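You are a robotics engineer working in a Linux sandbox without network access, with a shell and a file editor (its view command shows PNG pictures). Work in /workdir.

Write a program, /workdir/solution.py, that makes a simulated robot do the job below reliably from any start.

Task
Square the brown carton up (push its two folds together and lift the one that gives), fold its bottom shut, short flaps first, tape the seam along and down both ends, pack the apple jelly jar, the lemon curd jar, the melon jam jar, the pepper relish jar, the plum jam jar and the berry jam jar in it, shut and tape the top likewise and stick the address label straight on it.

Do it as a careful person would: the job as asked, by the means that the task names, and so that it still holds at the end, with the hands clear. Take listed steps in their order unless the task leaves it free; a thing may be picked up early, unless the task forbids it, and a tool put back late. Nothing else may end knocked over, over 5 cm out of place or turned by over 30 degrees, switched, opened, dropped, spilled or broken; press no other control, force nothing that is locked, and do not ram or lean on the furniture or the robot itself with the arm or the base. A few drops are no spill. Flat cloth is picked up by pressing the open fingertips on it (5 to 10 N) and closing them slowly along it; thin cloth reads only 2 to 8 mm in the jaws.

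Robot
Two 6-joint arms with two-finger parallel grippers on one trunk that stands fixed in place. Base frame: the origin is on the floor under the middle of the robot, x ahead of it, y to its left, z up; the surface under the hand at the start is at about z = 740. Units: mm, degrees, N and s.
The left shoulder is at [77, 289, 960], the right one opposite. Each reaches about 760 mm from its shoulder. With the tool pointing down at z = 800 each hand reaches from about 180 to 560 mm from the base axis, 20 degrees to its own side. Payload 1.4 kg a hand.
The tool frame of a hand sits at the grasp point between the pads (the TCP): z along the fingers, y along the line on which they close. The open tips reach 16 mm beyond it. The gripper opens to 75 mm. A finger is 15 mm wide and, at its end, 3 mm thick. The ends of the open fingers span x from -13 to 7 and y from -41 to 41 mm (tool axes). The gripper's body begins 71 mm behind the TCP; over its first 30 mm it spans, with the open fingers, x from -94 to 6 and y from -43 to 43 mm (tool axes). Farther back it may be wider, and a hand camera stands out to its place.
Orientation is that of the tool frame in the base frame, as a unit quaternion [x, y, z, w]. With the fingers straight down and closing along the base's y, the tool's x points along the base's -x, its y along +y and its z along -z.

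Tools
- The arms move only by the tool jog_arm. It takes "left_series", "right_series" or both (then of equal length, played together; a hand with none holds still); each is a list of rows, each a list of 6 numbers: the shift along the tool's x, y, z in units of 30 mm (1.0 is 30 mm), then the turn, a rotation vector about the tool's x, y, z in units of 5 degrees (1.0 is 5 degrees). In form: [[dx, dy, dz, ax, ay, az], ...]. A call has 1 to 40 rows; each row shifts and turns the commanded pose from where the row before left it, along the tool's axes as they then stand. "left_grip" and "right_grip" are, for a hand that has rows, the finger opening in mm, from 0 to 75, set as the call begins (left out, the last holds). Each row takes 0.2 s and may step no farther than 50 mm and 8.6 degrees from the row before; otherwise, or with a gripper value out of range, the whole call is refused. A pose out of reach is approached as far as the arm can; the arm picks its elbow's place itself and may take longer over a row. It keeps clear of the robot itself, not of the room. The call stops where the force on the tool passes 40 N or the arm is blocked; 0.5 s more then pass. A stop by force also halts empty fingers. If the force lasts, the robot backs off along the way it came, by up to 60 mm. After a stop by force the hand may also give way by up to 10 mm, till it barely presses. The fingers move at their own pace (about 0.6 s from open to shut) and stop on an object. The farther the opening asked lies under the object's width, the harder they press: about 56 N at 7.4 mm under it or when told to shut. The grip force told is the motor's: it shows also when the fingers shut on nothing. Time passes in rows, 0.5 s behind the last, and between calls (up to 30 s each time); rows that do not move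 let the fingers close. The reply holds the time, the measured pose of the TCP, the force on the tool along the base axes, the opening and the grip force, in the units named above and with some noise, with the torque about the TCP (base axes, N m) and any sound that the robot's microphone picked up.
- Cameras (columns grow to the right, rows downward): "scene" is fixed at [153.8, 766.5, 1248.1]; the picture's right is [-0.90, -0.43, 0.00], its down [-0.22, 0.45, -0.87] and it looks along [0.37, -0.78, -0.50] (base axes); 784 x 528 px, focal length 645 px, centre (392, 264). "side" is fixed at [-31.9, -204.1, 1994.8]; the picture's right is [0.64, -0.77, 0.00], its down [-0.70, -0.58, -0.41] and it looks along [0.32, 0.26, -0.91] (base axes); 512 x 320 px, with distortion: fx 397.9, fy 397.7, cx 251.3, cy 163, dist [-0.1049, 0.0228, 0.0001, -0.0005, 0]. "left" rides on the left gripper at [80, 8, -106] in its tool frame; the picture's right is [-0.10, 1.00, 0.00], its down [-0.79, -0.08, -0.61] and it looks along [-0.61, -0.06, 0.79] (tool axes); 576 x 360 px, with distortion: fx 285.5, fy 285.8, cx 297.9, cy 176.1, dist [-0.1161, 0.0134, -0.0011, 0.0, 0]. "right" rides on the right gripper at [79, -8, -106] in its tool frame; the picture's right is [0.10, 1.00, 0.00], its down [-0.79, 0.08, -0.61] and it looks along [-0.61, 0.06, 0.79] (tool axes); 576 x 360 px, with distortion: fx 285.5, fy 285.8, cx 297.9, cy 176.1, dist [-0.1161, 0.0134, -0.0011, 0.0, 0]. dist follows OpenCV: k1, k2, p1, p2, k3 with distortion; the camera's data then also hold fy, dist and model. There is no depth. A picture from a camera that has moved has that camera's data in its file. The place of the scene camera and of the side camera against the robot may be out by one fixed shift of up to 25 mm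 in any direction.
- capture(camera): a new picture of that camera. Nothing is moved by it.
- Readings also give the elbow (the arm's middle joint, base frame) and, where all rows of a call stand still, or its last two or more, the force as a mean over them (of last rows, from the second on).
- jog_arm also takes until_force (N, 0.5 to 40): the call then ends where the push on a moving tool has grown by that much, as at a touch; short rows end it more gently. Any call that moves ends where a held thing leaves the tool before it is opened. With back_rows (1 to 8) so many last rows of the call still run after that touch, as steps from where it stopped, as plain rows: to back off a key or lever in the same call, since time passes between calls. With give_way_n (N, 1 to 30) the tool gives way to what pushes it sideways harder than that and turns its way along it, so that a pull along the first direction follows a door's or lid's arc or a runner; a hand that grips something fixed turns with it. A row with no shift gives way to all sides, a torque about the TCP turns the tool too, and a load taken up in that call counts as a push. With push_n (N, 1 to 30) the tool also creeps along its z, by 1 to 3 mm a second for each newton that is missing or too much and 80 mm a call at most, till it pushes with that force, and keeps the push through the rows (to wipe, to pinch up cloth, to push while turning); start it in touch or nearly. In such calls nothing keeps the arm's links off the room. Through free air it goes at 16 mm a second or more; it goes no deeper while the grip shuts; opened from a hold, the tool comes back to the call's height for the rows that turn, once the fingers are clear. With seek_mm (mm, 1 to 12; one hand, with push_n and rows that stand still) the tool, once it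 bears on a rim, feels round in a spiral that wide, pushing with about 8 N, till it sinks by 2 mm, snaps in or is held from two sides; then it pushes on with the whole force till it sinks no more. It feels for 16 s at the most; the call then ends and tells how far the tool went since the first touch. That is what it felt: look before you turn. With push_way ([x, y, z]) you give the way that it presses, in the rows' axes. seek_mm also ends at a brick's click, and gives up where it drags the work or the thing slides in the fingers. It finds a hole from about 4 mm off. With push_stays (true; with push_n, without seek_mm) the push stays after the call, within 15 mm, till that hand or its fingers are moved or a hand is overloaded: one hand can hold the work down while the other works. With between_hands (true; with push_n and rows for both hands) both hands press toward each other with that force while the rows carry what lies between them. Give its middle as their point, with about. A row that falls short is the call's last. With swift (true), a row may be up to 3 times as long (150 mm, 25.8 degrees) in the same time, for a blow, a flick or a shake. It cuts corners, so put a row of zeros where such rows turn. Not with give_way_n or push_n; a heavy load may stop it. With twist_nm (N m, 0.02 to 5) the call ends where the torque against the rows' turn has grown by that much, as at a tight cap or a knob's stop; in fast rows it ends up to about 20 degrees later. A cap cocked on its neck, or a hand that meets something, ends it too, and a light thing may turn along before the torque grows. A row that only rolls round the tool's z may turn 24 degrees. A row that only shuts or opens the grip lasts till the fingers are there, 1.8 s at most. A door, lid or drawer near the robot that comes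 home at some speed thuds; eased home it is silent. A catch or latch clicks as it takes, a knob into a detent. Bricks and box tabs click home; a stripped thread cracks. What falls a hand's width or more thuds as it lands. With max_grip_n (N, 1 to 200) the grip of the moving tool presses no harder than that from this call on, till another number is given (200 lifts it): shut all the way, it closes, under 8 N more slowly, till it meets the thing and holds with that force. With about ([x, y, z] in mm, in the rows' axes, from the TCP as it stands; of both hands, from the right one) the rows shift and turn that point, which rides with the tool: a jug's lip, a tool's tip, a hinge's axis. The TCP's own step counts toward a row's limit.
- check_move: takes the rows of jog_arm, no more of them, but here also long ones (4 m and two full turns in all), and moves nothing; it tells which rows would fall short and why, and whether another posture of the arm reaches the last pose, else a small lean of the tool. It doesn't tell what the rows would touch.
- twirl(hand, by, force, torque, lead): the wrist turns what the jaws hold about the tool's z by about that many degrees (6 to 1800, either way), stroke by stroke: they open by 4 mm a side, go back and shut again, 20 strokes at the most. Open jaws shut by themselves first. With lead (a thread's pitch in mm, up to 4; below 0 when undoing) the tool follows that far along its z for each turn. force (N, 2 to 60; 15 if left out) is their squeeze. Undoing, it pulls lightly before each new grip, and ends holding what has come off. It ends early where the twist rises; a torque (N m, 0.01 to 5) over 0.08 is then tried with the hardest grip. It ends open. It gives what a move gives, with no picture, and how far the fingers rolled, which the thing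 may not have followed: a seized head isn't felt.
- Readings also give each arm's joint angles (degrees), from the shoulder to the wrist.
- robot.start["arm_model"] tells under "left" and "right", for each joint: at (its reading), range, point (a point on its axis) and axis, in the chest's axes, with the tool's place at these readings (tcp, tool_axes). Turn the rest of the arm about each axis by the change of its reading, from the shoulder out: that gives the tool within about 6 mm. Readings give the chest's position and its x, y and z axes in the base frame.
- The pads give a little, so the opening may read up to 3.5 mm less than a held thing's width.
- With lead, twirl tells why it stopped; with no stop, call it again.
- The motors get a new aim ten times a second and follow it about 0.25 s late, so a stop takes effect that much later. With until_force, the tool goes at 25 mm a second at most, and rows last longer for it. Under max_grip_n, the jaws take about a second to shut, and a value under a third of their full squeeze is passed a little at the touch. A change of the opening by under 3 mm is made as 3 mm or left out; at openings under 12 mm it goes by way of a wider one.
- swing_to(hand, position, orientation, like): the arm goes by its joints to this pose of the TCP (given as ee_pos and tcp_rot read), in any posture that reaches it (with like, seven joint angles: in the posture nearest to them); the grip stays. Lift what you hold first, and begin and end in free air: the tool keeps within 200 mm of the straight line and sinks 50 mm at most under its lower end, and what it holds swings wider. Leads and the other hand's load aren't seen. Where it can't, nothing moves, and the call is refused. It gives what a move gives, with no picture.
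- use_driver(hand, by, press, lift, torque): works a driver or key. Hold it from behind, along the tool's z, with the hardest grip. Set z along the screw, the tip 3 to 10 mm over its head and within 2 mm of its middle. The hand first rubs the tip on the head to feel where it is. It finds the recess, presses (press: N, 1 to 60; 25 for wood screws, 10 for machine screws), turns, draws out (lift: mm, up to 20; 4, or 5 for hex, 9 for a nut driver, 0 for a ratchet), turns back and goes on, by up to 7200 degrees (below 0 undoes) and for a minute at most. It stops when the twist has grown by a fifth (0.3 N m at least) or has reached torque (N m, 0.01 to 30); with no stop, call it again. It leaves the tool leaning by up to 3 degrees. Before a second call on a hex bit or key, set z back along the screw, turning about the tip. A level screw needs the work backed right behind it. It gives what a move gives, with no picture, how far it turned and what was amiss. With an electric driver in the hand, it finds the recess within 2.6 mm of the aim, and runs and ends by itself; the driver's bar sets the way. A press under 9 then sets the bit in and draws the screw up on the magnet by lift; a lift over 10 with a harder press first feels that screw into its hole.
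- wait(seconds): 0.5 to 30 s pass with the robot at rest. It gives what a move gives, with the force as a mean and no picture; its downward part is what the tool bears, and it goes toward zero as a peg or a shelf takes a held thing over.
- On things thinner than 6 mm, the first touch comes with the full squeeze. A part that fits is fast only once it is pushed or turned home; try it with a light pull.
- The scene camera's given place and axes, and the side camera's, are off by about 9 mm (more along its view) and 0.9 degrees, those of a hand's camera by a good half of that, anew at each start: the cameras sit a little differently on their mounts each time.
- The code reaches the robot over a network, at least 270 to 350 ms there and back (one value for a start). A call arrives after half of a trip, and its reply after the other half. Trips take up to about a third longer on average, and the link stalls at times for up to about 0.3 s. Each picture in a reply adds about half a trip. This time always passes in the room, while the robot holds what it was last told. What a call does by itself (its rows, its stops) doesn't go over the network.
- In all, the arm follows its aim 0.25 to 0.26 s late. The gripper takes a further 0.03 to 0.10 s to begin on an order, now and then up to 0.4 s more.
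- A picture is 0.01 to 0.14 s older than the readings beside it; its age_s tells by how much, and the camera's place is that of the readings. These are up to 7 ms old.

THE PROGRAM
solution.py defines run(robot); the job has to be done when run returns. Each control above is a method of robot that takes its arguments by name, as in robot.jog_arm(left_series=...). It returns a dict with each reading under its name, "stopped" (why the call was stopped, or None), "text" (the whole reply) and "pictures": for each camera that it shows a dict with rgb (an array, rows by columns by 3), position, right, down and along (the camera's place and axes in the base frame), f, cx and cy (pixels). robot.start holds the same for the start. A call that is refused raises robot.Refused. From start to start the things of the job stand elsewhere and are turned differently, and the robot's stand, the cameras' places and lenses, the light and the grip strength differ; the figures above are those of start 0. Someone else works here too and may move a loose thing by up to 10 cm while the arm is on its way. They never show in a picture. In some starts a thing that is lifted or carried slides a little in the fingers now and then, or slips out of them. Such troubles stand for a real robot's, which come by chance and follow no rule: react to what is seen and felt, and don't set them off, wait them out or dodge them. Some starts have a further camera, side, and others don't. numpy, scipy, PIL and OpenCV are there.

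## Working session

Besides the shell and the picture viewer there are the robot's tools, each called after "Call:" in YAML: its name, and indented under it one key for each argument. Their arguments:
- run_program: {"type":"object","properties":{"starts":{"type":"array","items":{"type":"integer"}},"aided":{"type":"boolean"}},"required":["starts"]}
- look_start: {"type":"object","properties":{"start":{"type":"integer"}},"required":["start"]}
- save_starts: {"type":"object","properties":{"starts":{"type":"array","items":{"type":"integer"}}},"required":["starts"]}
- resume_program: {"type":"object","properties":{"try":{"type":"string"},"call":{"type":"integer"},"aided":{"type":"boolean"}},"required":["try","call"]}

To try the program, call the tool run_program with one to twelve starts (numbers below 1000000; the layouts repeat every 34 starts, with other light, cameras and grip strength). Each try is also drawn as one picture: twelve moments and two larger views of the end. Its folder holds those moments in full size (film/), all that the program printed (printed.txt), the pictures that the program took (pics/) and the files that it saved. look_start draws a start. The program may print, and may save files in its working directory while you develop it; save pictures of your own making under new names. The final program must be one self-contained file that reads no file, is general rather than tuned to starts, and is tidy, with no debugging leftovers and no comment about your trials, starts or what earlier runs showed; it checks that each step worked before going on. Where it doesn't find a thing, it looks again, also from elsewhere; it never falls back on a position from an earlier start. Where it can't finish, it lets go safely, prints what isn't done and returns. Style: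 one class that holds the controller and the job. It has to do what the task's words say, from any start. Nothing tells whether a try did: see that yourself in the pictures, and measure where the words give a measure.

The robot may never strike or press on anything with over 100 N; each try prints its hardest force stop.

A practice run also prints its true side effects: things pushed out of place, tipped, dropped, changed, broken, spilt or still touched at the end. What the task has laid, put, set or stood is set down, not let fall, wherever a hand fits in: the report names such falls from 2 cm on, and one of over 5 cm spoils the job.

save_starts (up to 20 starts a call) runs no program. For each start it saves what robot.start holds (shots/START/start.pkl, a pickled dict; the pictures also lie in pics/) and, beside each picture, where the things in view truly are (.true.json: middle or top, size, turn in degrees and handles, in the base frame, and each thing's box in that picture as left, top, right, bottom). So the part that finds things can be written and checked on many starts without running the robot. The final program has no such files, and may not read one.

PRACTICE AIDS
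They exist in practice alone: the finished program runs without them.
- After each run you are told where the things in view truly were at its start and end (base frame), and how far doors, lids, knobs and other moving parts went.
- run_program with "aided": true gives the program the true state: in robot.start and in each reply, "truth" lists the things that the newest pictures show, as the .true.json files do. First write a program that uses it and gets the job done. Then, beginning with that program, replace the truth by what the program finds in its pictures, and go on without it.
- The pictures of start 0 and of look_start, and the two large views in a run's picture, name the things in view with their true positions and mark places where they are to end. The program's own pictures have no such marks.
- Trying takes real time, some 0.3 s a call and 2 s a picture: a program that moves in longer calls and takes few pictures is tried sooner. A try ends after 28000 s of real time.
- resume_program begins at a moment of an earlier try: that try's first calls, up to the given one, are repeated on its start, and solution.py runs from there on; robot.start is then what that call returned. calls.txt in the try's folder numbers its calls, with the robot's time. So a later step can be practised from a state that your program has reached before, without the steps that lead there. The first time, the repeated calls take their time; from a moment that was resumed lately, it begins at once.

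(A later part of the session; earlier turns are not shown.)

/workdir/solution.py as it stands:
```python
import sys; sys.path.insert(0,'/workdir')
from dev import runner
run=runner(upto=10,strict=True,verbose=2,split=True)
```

```bash
cd /workdir; cat src/40*; cat src/30*; cat src/80*
```

```text
class Packer:
    """The controller of both arms and the packing job."""

    class Failed(Exception):
        """A step that could not be done."""

    def __init__(self, robot):
        self.robot = robot
        self.reading = robot.start
        self.error = {h: np.zeros(len(ARM_SPREAD)) for h in HANDS}
        self.error["scene"] = np.zeros(6)
        self.load = {h: (0.0, NONE) for h in HANDS}
        self.sense = {h: np.zeros(6) for h in HANDS}
        self.trim = {h: np.zeros(6) for h in HANDS}
        self.holding = self.taken = None
        self.carried = {h: np.zeros((0, 4)) for h in HANDS}
        self.places, self.parking, self.packed = {"clutter": NONE}, {}, []
        self.carton = self.gun_home = None
        self.gains = {camera: white_balance(robot.start["pictures"][camera]["rgb"]) for camera in self.error}
        self.aim, self.meant, self.way, self.seat = {}, {}, {}, {}
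        for hand in HANDS:
            self.resync(hand)
            (p, R), (eye, axes) = self.pose(hand), camera_pose(robot.start["pictures"][hand])
            self.seat[hand] = (R.T @ (eye - p), R.T @ axes)

    def note(self, *words):
        pass

    def require(self, condition, otherwise):
        if not condition:
            raise self.Failed(otherwise)

    # ------------------------------------------------------------ where the hands are

    def joints(self, hand):
        R = Rotation.from_quat(self.reading[hand + "_tcp_rot"]).as_matrix()
        return inverse(hand, np.array(self.reading[hand + "_ee_pos"]), R)[0]

    def opening(self, hand):
        return self.reading[hand + "_opening"]

    def burden(self, hand, q, force=NONE, at=TIP):
        """Joint torques for what the hand carries and for the force that it exerts."""
        weight, centre = self.load[hand]
        return torques(hand, q, weight * Z, centre) + torques(hand, q, force, at)

    def links(self, hand, q):
        """The angles of the links when the motors read q."""
        way = self.way.get(hand, Way(NONE, DOWN))
        return q + droop(hand, q, self.burden(hand, q, way.force, way.at)) - PLAY * self.sense[hand]

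    def pose(self, hand):
        """The TCP's true pose, as far as it is known."""
        return true_pose(hand, self.links(hand, self.joints(hand)), self.error[hand])

    def point(self, hand, at=TIP):
        p, R = self.pose(hand)
        return p + R @ at

    def resync(self, hand):
        """After a call that fell short the arm's aim is where it stands."""
        self.aim[hand] = self.meant[hand] = self.joints(hand)
        self.trim[hand] = np.zeros(6)
        self.way.pop(hand, None)
        self.way[hand] = Way(*self.pose(hand))

    def solve(self, hand, way):
        """The joint readings at which the hand truly is at a way point."""
        q = true_inverse(hand, way.p, way.R, self.error[hand])
        return q - droop(hand, q, self.burden(hand, q, way.force, way.at))

    # ------------------------------------------------------------ moving

    def aims_along(self, hand, ways):
        """Joint aims that make up for the arm's give and friction along a path."""
        aims = []
        for way in ways:
            q = self.solve(hand, way)
            step = (q - self.meant[hand]) / 0.25
            self.sense[hand] = np.clip(self.sense[hand] + step, -1, 1)
            self.meant[hand], self.way[hand] = q, way
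            lead = GIVE * self.burden(hand, q, way.force, way.at) + (FRICTION + PLAY) * self.sense[hand]
            aims.append(np.clip(q + lead + self.trim[hand], LOW + 0.5, HIGH - 0.5))
        return aims

    def rows(self, hand, start, aims):
        p, R = forward(hand, start)
        rows = []
        for q in aims:
            p1, R1 = forward(hand, q)
            rows.append(np.r_[R.T @ (p1 - p) / 30, turn_of(R.T @ R1) / 5])
            p, R = p1, R1
        return np.array(rows)

    def play(self, aims, grip=None, rest=1):
        """Run series of joint aims; fails where the robot stops short."""
        series = {h: [self.aim[h]] for h in aims}
        for k in range(max(len(a) for a in aims.values()) + rest):
            goal = {h: a[min(k, len(a) - 1)] for h, a in aims.items()}
            sizes = np.array([self.rows(h, series[h][-1], [goal[h]])[0] for h in aims])
            shift, swing = np.linalg.norm(sizes.reshape(-1, 2, 3), axis=2).max(0) * (30, 5)
            count = 1 + int(max(shift / 45, swing / 8))
            for h in aims:
                series[h] += list(np.linspace(series[h][-1], goal[h], count + 1)[1:])
        for first in range(1, min(map(len, series.values())), 40):
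            call = {h + "_grip": float(opening) for h, opening in (grip or {}).items()}
            for h in aims:
                part = series[h][first:first + 40]
                call[h + "_series"] = self.rows(h, self.aim[h], part).tolist()
                self.aim[h] = part[-1]
            self.reading = self.robot.jog_arm(**call)
            why = self.reading["stopped"] or ""
            if "held thing left" in why and not self.holding:
                first += int(re.search(r"row (\d+)", why)[1]) - 1
                self.aim.update({h: self.joints(h) for h in aims})
                return self.play({h: series[h][first:] for h in aims}, grip, 0)
            if why or "out of reach" in self.reading["text"]:
                for h in aims:
                    self.resync(h)
                raise self.Failed(why or "a place was out of reach")

    def move(self, paths, step=20, swing=5, **options):
        """Take one hand or both along straight pieces through way points, in step."""
        fine = {h: [self.way[h]] for h in paths}
        for k in range(max(len(p) for p in paths.values())):
            legs = {h: (fine[h][-1], p[min(k, len(p) - 1)]) for h, p in paths.items()}
            count = 1 + int(max(max(np.linalg.norm(b.p - a.p) / step,
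                                    np.linalg.norm(turn_of(a.R.T @ b.R)) / swing,
                                    np.linalg.norm(b.force - a.force) / 3) for a, b in legs.values()))
            for h, (a, b) in legs.items():
                fine[h] += [blend(a, b, (i + 1) / count) for i in range(count)]
        self.play({h: self.aims_along(h, fine[h][1:]) for h in paths}, **options)

    def settle(self, *hands):
        """Bring hands in free air the last millimetres to their way points."""
        for _ in range(2):
            aims = {}
            for h in hands:
                if np.linalg.norm(self.miss(h)) < 1.5:
                    continue
                short = np.clip(self.meant[h] + PLAY * self.sense[h] - self.joints(h), -5, 5)
                short[np.abs(short) < 0.12] = 0
                sense = np.where(short == 0, self.sense[h], np.sign(short))
                self.trim[h] = np.clip(self.trim[h] + 0.4 * short, -3, 3)
                aims[h] = [self.aim[h] + short + 0.8 * FRICTION * (sense - self.sense[h])]
                self.sense[h] = sense
            if not aims:
                break
            self.play(aims, rest=2)

    def go(self, hand, *ways, grip=None, exact=False, **options):
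        self.move({hand: ways}, grip=None if grip is None else {hand: grip}, rest=2 if exact else 1, **options)
        if exact:
            self.settle(hand)

    def grip(self, hand, opening):
        self.play({hand: [self.aim[hand]]}, grip={hand: opening}, rest=3)
        return self.opening(hand)

    def rest(self, hand):
        self.play({hand: [self.aim[hand]]}, rest=1)

    def shifted(self, hand, by):
        return self.way[hand]._replace(p=self.way[hand].p + by, force=NONE)

    def miss(self, hand):
        """From where the hand is meant to be to where it is."""
        way = self.way[hand]
        return self.point(hand, way.at) - way.p - way.R @ way.at

    def feel(self, ways, tries=2):
        """Press hands on surfaces with their way points' forces; gives how far beyond these the surfaces lie."""
        depths = dict.fromkeys(ways, 0.0)
        for _ in range(tries):
            self.move({h: [w._replace(p=w.p + unit(w.force) * depths[h])] for h, w in ways.items()}, step=5, rest=2)
            depths = {h: depths[h] + self.miss(h) @ unit(w.force) for h, w in ways.items()}
        return depths

    # ------------------------------------------------------------ keeping clear

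    def reach(self, hand, way):
        """The arm's posture at a way point, and how many degrees it keeps from its limits."""
        return inverse(hand, way.p - self.error[hand][FOOT], way.R)

    def posture(self, hand):
        return self.reach(hand, self.way[hand])[0]

    def arm(self, hand, q, balls):
        return arm_balls(hand, q, balls) + (*self.error[hand][FOOT], 0)

    def arm_now(self, hand):
        return self.arm(hand, self.posture(hand), self.balls(hand))

    def balls(self, hand, opening=None):
        opening = self.opening(hand) if opening is None else opening
        return np.vstack([hand_balls(hand, opening), self.carried[hand]])

    def obstacles(self, but=()):
        things = {name: placed_blocks(KINDS[name].solid, vec(x, y, 0), rz(yaw)) for name, (x, y, yaw) in self.places.items()}
        things.update(table=[TABLE_TOP], carton=carton_blocks(self.carton) if self.carton else [])
        return stacked(ROBOT_BODY + [b for name, blocks in things.items() if name not in but for b in blocks])

    def clearance(self, hand, opening=None, but=()):
        """A function that tells how far a posture of the arm keeps from everything else."""
        other = OTHER[hand]
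        balls, beside, blocks = self.balls(hand, opening), self.arm_now(other), self.obstacles([*but, self.holding])

        def clearance(q):
            arm = self.arm(hand, q, balls)
            return min(np.inf if other in but else gap(arm, beside),
                       gap(arm[:len(balls)], arm[-4:]), block_gap(arm[:-3], blocks))
        return clearance

    def room(self, hand, opening, but=()):
        """A function that tells how much room, in reach and among things, a hand has at way points."""
        clearance = self.clearance(hand, opening, [*but, OTHER[hand]])

        def room(*ways):
            postures, margins = zip(*(self.reach(hand, way) for way in ways))
            reach = min(margins)
            return min(CLEAR, 2 * reach, *(map(clearance, postures) if reach > 0 else ())) + min(reach, 30) / 20
        return room

    def room_for(self, blocks, but=()):
        """How far blocks on the table keep from the things there."""
        points = block_shape(blocks, 40).points
        return min(CLEAR, block_gap(np.column_stack([points, 0 * points[:, 0]]), self.obstacles([*but, "table"])))

    def travel(self, hand, way, grip=None, exact=False):
        """Take a hand to a way point round whatever is known to be in the way."""
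        goal, margin = self.reach(hand, way)
        self.require(margin > -5, f"the {hand} hand cannot reach its place")
        above = [self.reach(hand, raised(backed(end, back), up)) for end in (self.way[hand], way)
                 for up, back in ((40, 0), (90, 0), (150, 0), (220, 0), (0, 50), (40, 50), (90, 100))]
        clearance = self.clearance(hand, max(self.opening(hand), grip or 0))
        path = route(self.posture(hand), goal, clearance, [q for q, left in above if left > -20])
        self.require(path is not None, f"there is no free way for the {hand} hand")
        ways = []
        for a, b in zip(path, path[1:]):
            count = 1 + int(np.abs(b - a) @ vec(1, 1, 1, 0.6, 0.6, 0.6) / 8)
            poses = [forward(hand, q) for q in np.linspace(a, b, count + 1)[[*range(1, count + 1), count]]]
            ways += [Way(p + self.error[hand][FOOT], R) for p, R in poses]
        self.play({hand: self.aims_along(hand, ways[:-2] + [way])}, rest=2 if exact else 1,
                  grip=None if grip is None else {hand: grip})
        if exact:
            self.settle(hand)



# ---------------------------------------------------------------- shapes, to keep clear of things

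Block = namedtuple("Block", "centre axes half")
TABLE = 740.0
CLEAR = 25.0
ROBOT_BODY = [Block(vec(0, 0, 795), np.eye(3), vec(172, 430, 60)), Block(vec(-50, 0, 1200), np.eye(3), vec(70, 70, 400))]
ROBOT_BODY += [Block(shoulder(hand) - 40 * Z, np.eye(3), vec(50, 50, 80)) for hand in HANDS]
TABLE_TOP = Block(vec(500, 0, TABLE - 500), np.eye(3), vec(2000, 2000, 500))


def hand_balls(hand, opening):
    """Balls (x, y, z, radius) that fill the fingers, the gripper and the camera, in tool axes."""
    finger = [(-3, 1, 9, 8), (-5, 3, -8, 10), (-7, 5, -28, 13), (-28, 6, -38, 12), (-8, 8, -48, 14),
              (-50, 8, -54, 13), (-10, 24, -68, 16), (-44, 22, -68, 16), (-78, 22, -68, 16)]
    balls = [(x, s * (opening / 2 + y), z, r) for x, y, z, r in finger for s in (-1, 1)]
    balls += [(x, y, -87, 21) for x in (-14, -44, -74) for y in (-24, 24)]
    side = 8 * SIDE[hand]
    return np.array(balls + [(-44, 0, -120, 32), (-44, 0, -160, 34), (12, side, -135, 14),
                             (45, side, -128, 12), (80, side, -115, 22)], float)


def moved(balls, p, R):
    return np.column_stack([p + balls[:, :3] @ R.T, balls[:, 3]])


def arm_balls(hand, q, balls):
    """The hand's balls and the arm's in the base frame."""
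    p, R, points, axes = chain(hand, q)
    links = [points[4] + SIDE[hand] * axes[4] * 50, points[3], (points[3] + points[4]) / 2]
    links += list(np.linspace(points[3], points[2], 7)[1:]) + list(np.linspace(points[2], points[1], 6)[1:-1])
    return np.vstack([moved(balls, p, R), np.column_stack([links, np.full(len(links), 37.0)])])


def gap(a, b):
    """The least distance between two sets of balls."""
    return (np.linalg.norm(a[:, None, :3] - b[:, :3], axis=2) - a[:, None, 3] - b[:, 3]).min()


def stacked(blocks):
    return [np.array(part) for part in zip(*blocks)]


def block_gap(balls, stack):
    """The least distance between balls and stacked blocks."""
    centres, axes, halves = stack
    out = np.abs((balls[None, :, :3] - centres[:, None]) @ axes) - halves[:, None]
    return (np.linalg.norm(np.maximum(out, 0), axis=2) + np.minimum(out.max(2), 0) - balls[:, 3]).min()


def hits(eye, points, blocks):
    """Which rays from an eye through points meet a block."""
    centres, axes, halves = stacked(blocks)
    start, along = (eye - centres)[:, None] @ axes, (points - eye) @ axes + 1e-9
    middle, half = -start / along, halves[:, None] / np.abs(along)
    return ((middle - half).max(2) < (middle + half).min(2)).any(0)


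def standing(place_on_table, yaw, size):
    """A block that stands on the table."""
    return Block(vec(*place_on_table[:2], TABLE + size[2] / 2), rz(yaw), vec(*size) / 2)


def route(start, goal, clearance, extra):
    """Joint waypoints of a short path between two postures that keeps CLEAR, or less near its
    ends where they have less. `extra` are postures worth passing through."""
    weights = vec(1, 1, 1, 0.5, 0.5, 0.3)
    ends = [(q, clearance(q) - 2) for q in (start, goal)]

    def free(q, need):
        return clearance(q) >= min(need, *(c + np.linalg.norm((q - end) * weights) for end, c in ends))

    def passable(a, b, need):
        count = 2 + int(np.linalg.norm((b - a) * weights) / 2)
        return all(free(a + (b - a) * t, need) for t in rng.permutation(np.linspace(0, 1, count + 1)[1:-1]))

    rng = np.random.default_rng(0)
    for need, samples in ((CLEAR, 0), (CLEAR, 80), (CLEAR / 2, 160), (3, 240)):
        drawn = [start + (goal - start) * np.clip(rng.uniform(-0.3, 1.3), 0, 1)
                 + rng.normal(size=6) * rng.uniform(3, 25) for _ in range(samples)]
        nodes = np.array([start, goal] + [q for q in np.clip(extra + drawn, LOW + 4, HIGH - 4) if free(q, need)])
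        cost = np.linalg.norm((nodes[:, None] - nodes) * weights, axis=2) + 5
        known = set()
        for _ in range(400):
            before = dijkstra(cost, indices=1, return_predecessors=True)[1]
            if before[0] < 0:
                break
            path = [0]
            while path[-1] != 1:
                path.append(before[path[-1]])
            for a, b in zip(path, path[1:]):
                if (a, b) not in known and not passable(nodes[a], nodes[b], need):
                    cost[a, b] = cost[b, a] = 0
                    break
                known.add((a, b))
            else:
                return nodes[path]
    return None

    # ------------------------------------------------------------ the job

    def steps(self):
        def shutting(end):
            return [(f"fold the {end}'s right flap", lambda: self.fold_short_flap(RIGHT)),
                    (f"fold the {end}'s left flap", lambda: self.fold_short_flap(LEFT)),
                    (f"fold the {end}'s long flaps", self.fold_long_flaps),
                    (f"tack the {end}", self.tack),
                    (f"tape the {end}", self.tape)]
        return [("find the things", self.survey),
                ("move the jars aside", self.clear_table),
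                ("square the carton up", self.square_up),
                ("stand the carton up", self.stand_up),
                ("lay the tape gun ready", self.ready_gun),
                *shutting("bottom"),
                ("tip the carton over", self.tip_over),
                ("set the carton upright", self.set_upright),
                ("pack the jars", self.pack),
                *shutting("top"),
                ("put the tape gun back", self.return_gun),
                ("make room for the label", self.make_room_for_label),
                ("stick the label on", self.stick_label),
                ("draw the hands back", lambda: self.park(*HANDS))]

    def withdraw(self):
        """Put down or let go of what is held, and take both hands away."""
        if self.holding in ("gun", *JAR_HUES):
            hand, way, width = self.taken
            self.rest(hand)
            if abs(self.opening(hand) - width) < 4:
                self.travel(hand, raised(way, 20), exact=True)
                self.set_down(hand, way, ABOUT_JAR)
            else:
                self.places[self.holding] = vec(*self.point(hand, self.load[hand][1])[:2], self.places[self.holding][2])
        for hand in HANDS:
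            self.release(hand, min(self.opening(hand) + 30, 75))
            self.go(hand, over(self.way[hand], 0.7))
        self.park(*HANDS)

    def work(self):
        """Do the steps in turn, each with a few tries; tell what is left if one cannot be done."""
        steps, troubles = self.steps(), []
        while steps and len(troubles) < 3:
            try:
                if troubles:
                    self.withdraw()
                steps[0][1]()
                steps, troubles = steps[1:], []
            except (self.Failed, self.robot.Refused) as trouble:
                self.note("TROUBLE", steps[0][0], trouble)
                troubles.append(trouble)
        if steps:
            print(f"Stopped: {troubles[-1]}. Not done: " + "; ".join(text for text, _ in steps) + ".")
            with suppress(self.Failed, self.robot.Refused):
                self.withdraw()


def run(robot):
    Packer(robot).work()
```

```bash
cd /workdir; cat src/10* src/20*; cat dev.py; cat tmp/long.py; cat runs/063_start0/solution.py
```

```text
"""Erect a flat carton, tape its bottom, pack six jars in it, tape its top and label it."""
import re
from collections import namedtuple
from contextlib import suppress
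from functools import lru_cache
from itertools import product, takewhile

import cv2
import numpy as np
from scipy import ndimage
from scipy.optimize import least_squares
from scipy.sparse.csgraph import dijkstra
from scipy.spatial.transform import Rotation

# ---------------------------------------------------------------- the robot (mm, degrees, N)

HANDS = ("left", "right")
OTHER = {"left": "right", "right": "left"}
SIDE = {"left": 1, "right": -1}
LOW = np.array([-148.0, -88, 2, -88, 2, -118])
HIGH = np.array([173.0, 118, 175, 88, 178, 118])
UPPER_ARM, WRIST_LINK = 264.0, 74.0
FOREARM = np.array([245.0, 0, 60])
HAND_OFFSET = np.array([44.0, 0, 166.3])
FLANGE = np.array([[0.0, 0, 1], [0, 1, 0], [-1, 0, 0]])
GIVE = np.degrees(1 / np.array([80.0, 80, 80, 10, 10, 10]))  # servo give, degrees per N m
FRICTION = np.array([0.35, 0.9, 1.0, 1.0, 0.65, 0.6])  # how far a joint rests short of its aim
# What the motors do not read: the links' give to a push and to their weight, in degrees per N m,
# and the gears' play, which goes with the load or else against the motion.
FLEX = np.array([0.09, 0.08, 0.08, 0.2, 0.2, 0.2])
SAG = np.array([0, 0.03, 0, 0.26, 0, 0])
LASH = np.array([0, 0.15, 0.15, 0.13, 0.14, 0.09])
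PLAY = np.array([0.15, 0.06, 0.01, 0.01, 0.06, 0.07])
LINK_MASS = (1.4, 1.0, 0.45, 0.4, 0.7)
TIP = np.array([-3.0, 0, 16])
DOWN = np.diag([-1.0, 1, -1])
X, Y, Z = np.eye(3)
NONE = np.zeros(3)

# A point of a path: the TCP's pose, and the force that the hand exerts at a point of the tool.
Way = namedtuple("Way", "p R force at", defaults=(NONE, TIP))


def vec(*values):
    return np.array(values, float)


def unit(v):
    v = np.asarray(v, float)
    return v / np.linalg.norm(v, axis=-1, keepdims=True)


def cross(a, b):
    return np.array([a[1] * b[2] - a[2] * b[1], a[2] * b[0] - a[0] * b[2], a[0] * b[1] - a[1] * b[0]])


def cos(angle):
    return np.cos(np.radians(angle))


def sin(angle):
    return np.sin(np.radians(angle))


def atan(y, x):
    return np.degrees(np.arctan2(y, x))


def wrap(angle, period=360):
    return (angle + period / 2) % period - period / 2


def rx(angle):
    c, s = cos(angle), sin(angle)
    return np.array([[1, 0, 0], [0, c, -s], [0, s, c]])


def ry(angle):
    c, s = cos(angle), sin(angle)
    return np.array([[c, 0, s], [0, 1, 0], [-s, 0, c]])


def rz(angle):
    c, s = cos(angle), sin(angle)
    return np.array([[c, -s, 0], [s, c, 0], [0, 0, 1]])


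def turn(rotation_vector):
    return cv2.Rodrigues(np.radians(np.asarray(rotation_vector, float)))[0]


def turn_of(R):
    return np.degrees(Rotation.from_matrix(R).as_rotvec())


def frame(z, y):
    """The axes whose z is given and whose y is as near as may be to the given one."""
    z = unit(z)
    y = unit(y - z * (z @ y))
    return np.column_stack([cross(y, z), y, z])


def lean(azimuth, tilt, roll=0):
    """The axes of a tool that points down, tilted toward an azimuth, with its camera behind it."""
    return rz(azimuth) @ ry(-tilt) @ DOWN @ rz(roll)


def place(point, R, force=NONE, at=TIP):
    """The way point that brings the tool's point `at` to `point`."""
    at = np.asarray(at, float)
    return Way(np.asarray(point, float) - R @ at, R, np.asarray(force, float), at)


def blend(a, b, t):
    """Between two way points, with the second one's tool point on a straight line."""
    R = a.R @ turn(turn_of(a.R.T @ b.R) * t)
    point = (1 - t) * (a.p + a.R @ b.at) + t * (b.p + b.R @ b.at)
    return place(point, R, (1 - t) * a.force + t * b.force, b.at)


def shoulder(hand):
    return vec(60, 300 * SIDE[hand], 960)


def chain(hand, q):
    """The TCP's pose, and a point on each joint's axis with that axis."""
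    s = SIDE[hand]
    R1 = rz(-s * q[0])
    p2 = shoulder(hand) + 20 * R1[:, 0]
    p3 = p2 + UPPER_ARM * (R1 @ ry(q[1]))[:, 2]
    p4 = p3 + R1 @ ry(q[1] + q[2] - 90) @ FOREARM
    R4 = R1 @ ry(q[1] + q[2] + q[3] - 90)
    p5 = p4 + WRIST_LINK * R4[:, 0]
    R5 = R4 @ rz(s * (q[4] - 90))
    R = R5 @ rx(-s * q[5]) @ FLANGE
    points = np.array([shoulder(hand), p2, p3, p4, p5, p5])
    axes = np.array([-s * Z, R1[:, 1], R1[:, 1], R1[:, 1], s * R4[:, 2], -s * R5[:, 0]])
    return p5 + R @ HAND_OFFSET, R, points, axes


def forward(hand, q):
    return chain(hand, q)[:2]


def inverse(hand, p, R):
    """Joint angles for a pose, and how many degrees are left to the nearest limit."""
    s = SIDE[hand]
    w = p - R @ HAND_OFFSET - shoulder(hand)
    azimuth = atan(w[1], w[0])
    R1 = rz(azimuth)
    z = R1.T @ R[:, 2]
    yaw = np.degrees(np.arcsin(np.clip(z[1], -1, 1)))
    pitch = wrap(atan(-z[2], z[0]) - 60) + 60
    out = np.hypot(w[0], w[1]) - 20 - WRIST_LINK * cos(pitch)
    up = w[2] + WRIST_LINK * sin(pitch)
    a, b = UPPER_ARM, np.linalg.norm(FOREARM)
    beyond = np.hypot(out, up) - a - b
    d = np.clip(np.hypot(out, up), 20, a + b - 1e-6)
    q2 = atan(out, up) - np.degrees(np.arccos(np.clip((a * a + d * d - b * b) / (2 * a * d), -1, 1)))
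    bend = 180 - np.degrees(np.arccos(np.clip((a * a + b * b - d * d) / (2 * a * b), -1, 1)))
    q3 = bend + atan(FOREARM[2], FOREARM[0])
    M = (R1 @ ry(pitch) @ rz(yaw)).T @ R @ FLANGE.T
    q = vec(-s * azimuth, q2, q3, pitch - q2 - q3 + 90, 90 + s * yaw, -s * atan(M[2, 1], M[1, 1]))
    stretch = (bend - 10) / 2 if beyond < 0 else -5 - beyond
    return q, min((q - LOW).min(), (HIGH - q).min(), stretch)


def torques(hand, q, force, at):
    """Joint torques (N m) with which the arm exerts a force at a point of its tool."""
    p, R, points, axes = chain(hand, q)
    return (np.cross(p + R @ at - points, force) * axes).sum(1) / 1000


def weight_torques(hand, q):
    """Joint torques (N m) that the arm's own weight puts on it."""
    _, R, points, axes = chain(hand, q)
    middles = (points[1:4] + points[2:5]) / 2
    centres = np.vstack([middles, points[4], points[4] + R @ vec(5, 0, 70)])
    arms = centres[None] - points[:, None]
    moments = arms[..., 0] * axes[:, 1:2] - arms[..., 1] * axes[:, 0:1]
    return (np.triu(np.ones((6, 6)))[:, 1:] * moments) @ LINK_MASS * 9.81e-3




def droop(hand, q, effort):
    """How far the links stand from their motors under their weight and the torques that they exert."""
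    weight = weight_torques(hand, q)
    return SAG * weight - FLEX * effort + LASH * np.tanh((weight - effort) / 0.05)


# What a start leaves unknown about an arm: its joints' zeros, the place and the tilt of its foot,
# and the place and the turn of its camera.
OFFSET, FOOT, TILT, MOUNT = slice(0, 6), slice(6, 9), slice(9, 12), slice(12, 18)
ARM_SPREAD = np.r_[1.2, 1.5, 1.5, 2.5, 1.7, 2.2, [6.0] * 3, 0.4, 0.4, 0, [5.0] * 3, [0.5] * 3]
SCENE_SPREAD = vec(15, 15, 15, 0.8, 0.8, 0.8)
# The edges that outline the tip of an open finger in its hand's camera, in tool axes.
FINGER_EDGES = vec([[5, 37.5, 16.2], [-4, 37.5, 15.6]], [[-4, 37.5, 15.6], [-11, 37.5, 8.8]],
                   [[6.2, 40.5, 13.5], [6.2, 44.7, -8.5]])
FINGERS = np.array([FINGER_EDGES * (1, -1, 1), FINGER_EDGES])


def true_pose(hand, q, error):
    (p, R), tilt = forward(hand, q + error[OFFSET]), turn(error[TILT])
    return shoulder(hand) + error[FOOT] + tilt @ (p - shoulder(hand)), tilt @ R


def true_inverse(hand, p, R, error):
    tilt = turn(error[TILT])
    q = inverse(hand, shoulder(hand) + tilt.T @ (p - shoulder(hand) - error[FOOT]), tilt.T @ R)[0]
    return q - error[OFFSET]
"""Development harness: logs, compares with the truth (aided runs), saves states and views."""
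import sys,glob,pickle,os,time,traceback; sys.path.insert(0,'/workdir')
from packer import *
import packer
np.set_printoptions(precision=1,suppress=True,linewidth=220)
LOG=None
def log(*a):
    global LOG
    if LOG is None: LOG=open('log.txt','w')
    print(*[round(float(x),2) if isinstance(x,(float,np.floating)) else x for x in a],file=LOG,flush=True)
def parts(th,fl):
    e,n,a=np.eye(3); s=cos(th)*e+sin(th)*n; si=sin(th)*e-cos(th)*n
    W={'front':(105*e,n,89,51.5),'back':(105*e+150*s,-n,89,51.5),'left':(75*s,si,85,47.5),'right':(210*e+75*s,-si,85,47.5)}
    o={}
    for k,(c,inn,far,h) in W.items():
        o['brown carton'+('' if k=='front' else f' {k} wall')]=c
        for end,sg in(('bottom',1),('top',-1)):
            nm=f'brown carton {k} {end} flap'; f=fl.get(nm,0); o[nm]=c+sg*a*(h+(far-h)*cos(f))+inn*(far-h)*sin(f)
    return o
def tube(F):
    """centre, frame (e,n,a), corner from fresh truth"""
    th=[t['now'] if 'back' not in k else 180-t['now'] for k,t in F.items() if k.endswith(' wall')]
    if not th: return None
    th=np.mean(th); P=parts(th,{k:t['now'] for k,t in F.items() if 'flap' in k}); ks=[k for k in P if k in F]
    if len(ks)<3: return None
    A=np.array([P[k] for k in ks]); B=np.array([F[k]['centre'] for k in ks],float)
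    R=Rotation.align_vectors(B-B.mean(0),A-A.mean(0))[0].as_matrix(); o=B.mean(0)-R@A.mean(0)
    return o+R@vec(105+75*cos(th),75*sin(th),0),R,th
def true_places(T):
    P={k:vec(*T[k+' jar']['centre'][:2],0) for k in JAR_HUES if k+' jar' in T}
    if 'red tape gun' in T: P['gun']=vec(*T['red tape gun']['centre'][:2],T['red tape gun']['yaw'])
    if 'address label' in T: P['label']=vec(*T['address label']['centre'][:2],wrap(T['address label']['yaw']+90))
    if 'brown carton' in T:
        c=T['brown carton']; P['flat']=np.r_[np.array(c['centre'][:2])+rz(c['yaw'])[:2,0]*75,wrap(c['yaw']+90)]
    return P
class Counter:
    def __init__(s,robot): s.r=robot; s.n=0; s.T={}; s.F={}; s.moved=True; s.clock=0
    def __getattr__(s,k):
        f=getattr(s.r,k)
        if k in('start','Refused'): return f
        def g(*a,**kw):
            s.n+=1; r=f(*a,**kw); s.clock=r.get('clock',s.clock)
            if k!='capture': s.moved=True
            else:
                if s.moved: s.F={}
                s.moved=False
                for t in r.get('truth') or []: s.T[t['name']]=s.F[t['name']]=t
            ex=[l for l in r['text'].split('\n') if l and not l.startswith(('clock','left_','right_','chest','left joints','right joints','stops so far','stopped in'))] if k!='capture' else []
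            if ex or r.get('stopped'): log('   !!',s.n,(r.get('stopped') or '')[:120],ex)
            return r
        return g
class Stop(Exception): pass
class Dev(Packer):
    verbose=False; upto=None; strict=False; gauge=NONE; index=0
    def __init__(s,robot,state=None,**options):
        robot=Counter(robot)
        if robot.start['clock']>5:
            def off(f):
                d=pickle.load(open(f,'rb')); r=d['reading']
                return abs(d.get('clock',r['clock'])-robot.start['clock'])+sum(np.abs(np.subtract(r[h+'_ee_pos'],robot.start[h+'_ee_pos'])).sum() for h in HANDS)
            n=os.getcwd().split('_start')[1]
            f=min([f for f in glob.glob(f'/workdir/runs/*_start{n}/*.state') if int(f.split('/')[3][:3])>82],key=off); log('resumed',f,off(f)); state=f[14:-6]
        if state:
            s.__dict__.update(pickle.load(open('/workdir/runs/'+state+'.state','rb'))); robot.n=s.calls; robot.T=s.T; s.robot=robot
        else: super().__init__(robot)
        s.options=options; s.seen=[]
    def note(s,*w):
        log('  ',s.robot.n,*w)
        if w[0]=='TROUBLE':
            log('     at',[f'{f.name}:{f.lineno}' for f in traceback.extract_tb(w[2].__traceback__) if f.filename.endswith('packer.py')][1:])
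            s.tell('trouble')
            if s.options.get('strict'): raise Stop()
    def ours(s,p):
        "a true place in the program's frame"
        return rz(s.gauge[2])@(vec(*p[:2],0)-(450,0,0))+(450+s.gauge[0],s.gauge[1],0)+Z*p[2]
    def true_carton(s):
        t=tube(s.robot.F)
        if not t: return None
        c,R,th=t; return s.ours(c),rz(s.gauge[2])@R,th,{''.join(w[0] for w in k[13:].split())[:2]:round(t['now']) for k,t in sorted(s.robot.F.items()) if 'flap' in k}
    def tell(s,tag,capture=True):
        if capture: s.robot.capture(camera='scene')
        t=s.true_carton()
        if t:
            c,R,th,fl=t; tilt=np.degrees(np.arccos(min(1,np.abs(R[2]).max())))
            log('   T',tag,c,f'yaw {atan(R[0,0],-R[1,0]):.1f} tilt {tilt:.0f} corner {th:.0f}',*[f'{k}={v}' for k,v in fl.items()])
    def survey(s):
        super().survey(); P=true_places(s.robot.T); ks=[k for k in P if k in s.places]
        def res(g): s.gauge=g; return np.concatenate([(s.ours(P[k])-s.places[k])[:2] for k in ks])
        if ks:
            s.gauge=least_squares(res,NONE,loss='soft_l1').x
            log('gauge',s.gauge,*[f'{k[:3]}{s.off(k,P[k])}' for k in ks])
        log({k:v for k,v in s.places.items() if k not in JAR_HUES})
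    def off(s,k,p):
        d=s.places[k]-s.ours(p); return np.r_[d[:2],0 if k in JAR_HUES else wrap(d[2]-s.gauge[2])]
    def look(s,*c):
        v=super().look(*c); s.seen=(s.seen+v)[-6:]; return v
    def locate(s,name,views,reach):
        before=s.places[name]; ok=super().locate(name,views,reach); P=true_places(s.robot.F)
        log('  ',s.robot.n,'locate',name,reach,ok,s.places[name],'moved',s.places[name]-before,'err',s.off(name,P[name]) if name in P else None)
        return ok
    def find(s,name,views,*a,**k):
        ok=super().find(name,views,*a,**k); return ok
    def track(s,hand,*others):
        s.seen=[]; guess=(s.carton,*others)
        try: super().track(hand,*others)
        finally:
            c=s.carton; log('   E',s.robot.n,'track',c.centre,f'yaw {heading(c):.1f} corner {c.corner:.0f}',c.upper); s.tell('track',False)
            pickle.dump(dict(views=[v._replace(tones={}) for v in s.seen],guess=guess,result=c,truth=s.true_carton()),open(f'track{s.robot.n:03d}.pkl','wb'))
        s.save(f'{s.index}_{s.robot.n}')
    def feel(s,ways,tries=2):
        d=super().feel(ways,tries); log('  ',s.robot.n,'feel',{h:round(float(x),1) for h,x in d.items()}); return d
    def take(s,hand,name,*a,**k):
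        try: super().take(hand,name,*a,**k)
        finally: log('  ',s.robot.n,'take',hand,name,s.opening(hand),'miss',s.miss(hand))
    def play(s,aims,*a,**k):
        super().play(aims,*a,**k)
        if s.options.get('verbose') and s.robot.n>=s.options.get('since',0):
            where=[f'{f.name}:{f.lineno}' for f in traceback.extract_stack()[::-1] if f.filename.endswith('packer.py') and f.name not in('move','go','play','feel','settle','travel','rest','grip')][:1]
            log('      ',s.robot.n,*where,*[f'{h[0]} {s.point(h,s.way[h].at)} miss {s.miss(h)} op {s.opening(h)}' for h in aims])
            if s.options['verbose']>1 and any(s.way[h].force.any() or s.holding for h in aims): s.tell('')
    def go(s,hand,*ways,**k):
        if s.options.get('split') and len(ways)>1 and (s.holding or any(w.force.any() for w in ways)):
            for w in ways[:-1]: super().go(hand,w,**{**k,'exact':False})
            ways=ways[-1:]
        super().go(hand,*ways,**k)
    def mark(s,name):
        s.reading=s.robot.wait(seconds=0.5); s.save(name); log('MARK',name,'call',s.calls,'t',s.reading['clock'])
    def save(s,name):
        s.calls=s.robot.n; s.T=s.robot.T; s.reading={k:v for k,v in s.reading.items() if k not in('pictures','truth')}; s.clock=s.robot.clock
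        pickle.dump({k:v for k,v in s.__dict__.items() if k not in('robot','seen','options')},open(name+'.state','wb'))
    def seek(s,*a):
        super().seek(*a); s.save(f'{s.index}_{s.robot.n}')
    def steps(s):
        def wrapped(k,text,step):
            def f():
                if k>=s.options.get('upto',99): raise Stop()
                log('==',k,text); t=time.process_time(); step(); s.tell('end'); s.index=k+1; log('   cpu',time.process_time()-t); s.mark(str(k+1))
            return text,f
        return [wrapped(k,*st) for k,st in enumerate(super().steps())][s.index:]
def runner(state=None,cls=None,**options):
    def run(robot):
        try: (cls or Dev)(robot,state,**options).work()
        except Stop: pass
        except Exception: log(traceback.format_exc()); print('CRASH')
    return run
import sys; sys.path.insert(0,'/workdir')
from packer import *
np.set_printoptions(precision=0,suppress=True,linewidth=200)
def nb(carton,fold,dl=22,r=50,flip=1,e0=-90):
    e,n,a=carton.axes.T; rising=a*cos(fold)-n*sin(fold); z=e*cos(dl)-rising*sin(dl)
    return place(within(carton,e0,77,51.5)+rising*r,frame(z,flip*cross(rising,z)),at=NIP)
def pf(carton,fold,along,tilt,flip,r=62):
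    e,n,a=carton.axes.T; rising=a*cos(fold)+n*sin(fold); inw=n*cos(fold)-a*sin(fold)
    z=n*sin(tilt)-a*cos(tilt)
    return place(within(carton,along,-77,51.5)+rising*r-inw*9,frame(z,-e*flip),at=KNUCKLE)
def A(h,w,op):
    q,m=inverse(h,w.p,w.R); return arm_balls(h,q,hand_balls(h,op)),m,q
for x in (380,450):
  c=upright(x,-20)
  print('x',x)
  for dl in (12,22,30):
    for flip in (1,-1):
        print(' L dl',dl,flip,[(f,round(A('left',nb(c,f,dl,flip=flip),3)[1]),round(min(block_gap(A('left',nb(c,f,dl,flip=flip),3)[0],stacked([carton_blocks(folded(c,FRONT,g))[7]])) for g in (0,20,40,60)))) for f in (0,30,60,75)])
  for fb in (60,):
    L=A('left',nb(c,fb),3)[0]
    for along,op in ((-10,50),(-25,50),(-40,50),(-40,30),(-55,50)):
      for t0,t1 in ((35,15),(25,10),(15,5)):
        out=[]
        for f in (0,30,60,90):
            R,m,q=A('right',pf(c,f,along,np.interp(f,(0,90),(t0,t1)),1),op)
            out.append((round(m),round(gap(L,R)),round(block_gap(R[:-3],stacked(ROBOT_BODY))),round(block_gap(R[2:],stacked([carton_blocks(folded(c,BACK,fb))[10]]))),round(block_gap(R[2:],stacked([carton_blocks(folded(c,FRONT,f))[7]])))))
        print(' R',along,op,t0,t1,out)
import sys; sys.path.insert(0,'/workdir')
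from exp1 import *
@safe
def run(robot):
    d=Dev(robot,'059_start0/low'); c,e,n,a=boxof(d); az=atan(-e[1],-e[0])
    def at(s,h,lam,F=NONE,y=0): return gunway(d,L,c-e*s+a*h+n*y,az,lam,F)
    def see(t,cams=('scene',)): d.see(t,cams); gunlog(d,L,c,e,n,a)
    d.go(L,at(230,30,30),at(260,110,15),step=10); see('snap',('scene','side'))
    d.go(R,d.shifted(R,[0,0,0]),d.shifted(R,[0,-10,60]),step=8)
    O=lean(az-102,73,-100)
    def hold(h,F=NONE): return place(c-e*5-n*57+a*(54+h),O,F)
    log(margin(R,[hold(60),hold(0)])); d.swing({R:hold(70)},grip={R:0}); d.go(R,hold(25),exact=True); d.go(R,hold(0,-a*2),step=5); w=lean_on(d,R,hold(0,-a*3),2); w=lean_on(d,R,w._replace(force=-a*9)); see('hold',('scene','side')); log(force(d,R),d.point(R)-c,w.p+w.R@w.at-c)
    hold=w
    d.go(L,at(150,110,15,y=15),at(0,100,15,y=15),at(-150,100,10)); d.go(L,at(-145,10,10),exact=True); gunfix(d,L); d.go(L,at(-135,8,10),exact=True); see('near',('scene','side')); d.mark('near')
    def both(w,**k): d.move({L:[w],R:[hold._replace(force=-a*9-e*(w.force@e)*.5)]},**k)
    both(at(-121,8,10,-e*1.5),step=3); see('touch')
    both(at(-121,8,10,-e*4.5),step=3); see('press')
    both(at(-121,25,10,-e*4.5),step=3); see('up')
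    both(at(-121,42,10,-e*4.5),step=3); see('up')
    both(at(-123,42,10),step=3); d.go(L,at(-128,74,14),at(-100,74,18),step=5); see('over',('scene','side'))
    d.go(L,at(-97,65,18,-a*2),at(-97,65,18,-a*5),step=3); see('top')
    for s in (-50,0,50,88): d.go(L,at(s,65,18,-a*5),step=6); see(s)
    d.go(L,at(92,67,18),at(105,75,25),at(130,70,40),at(132,38,50),step=5); see('round')
    both(at(121,36,50,e*1.5),step=3); both(at(121,36,50,e*4.5),step=3); see('press'); both(at(121,8,50,e*4.5),step=3); see('down'); both(at(123,8,50),step=3)
    d.go(L,at(230,30,30),at(260,110,15),step=10); see('snap',('scene','side'))
    d.go(R,d.shifted(R,[0,0,0]),d.shifted(R,[0,0,60]),step=8); d.swing({R:place([330,-250,1000],lean(20,35))}); see('free',('scene','side','right')); d.mark('taped')
```

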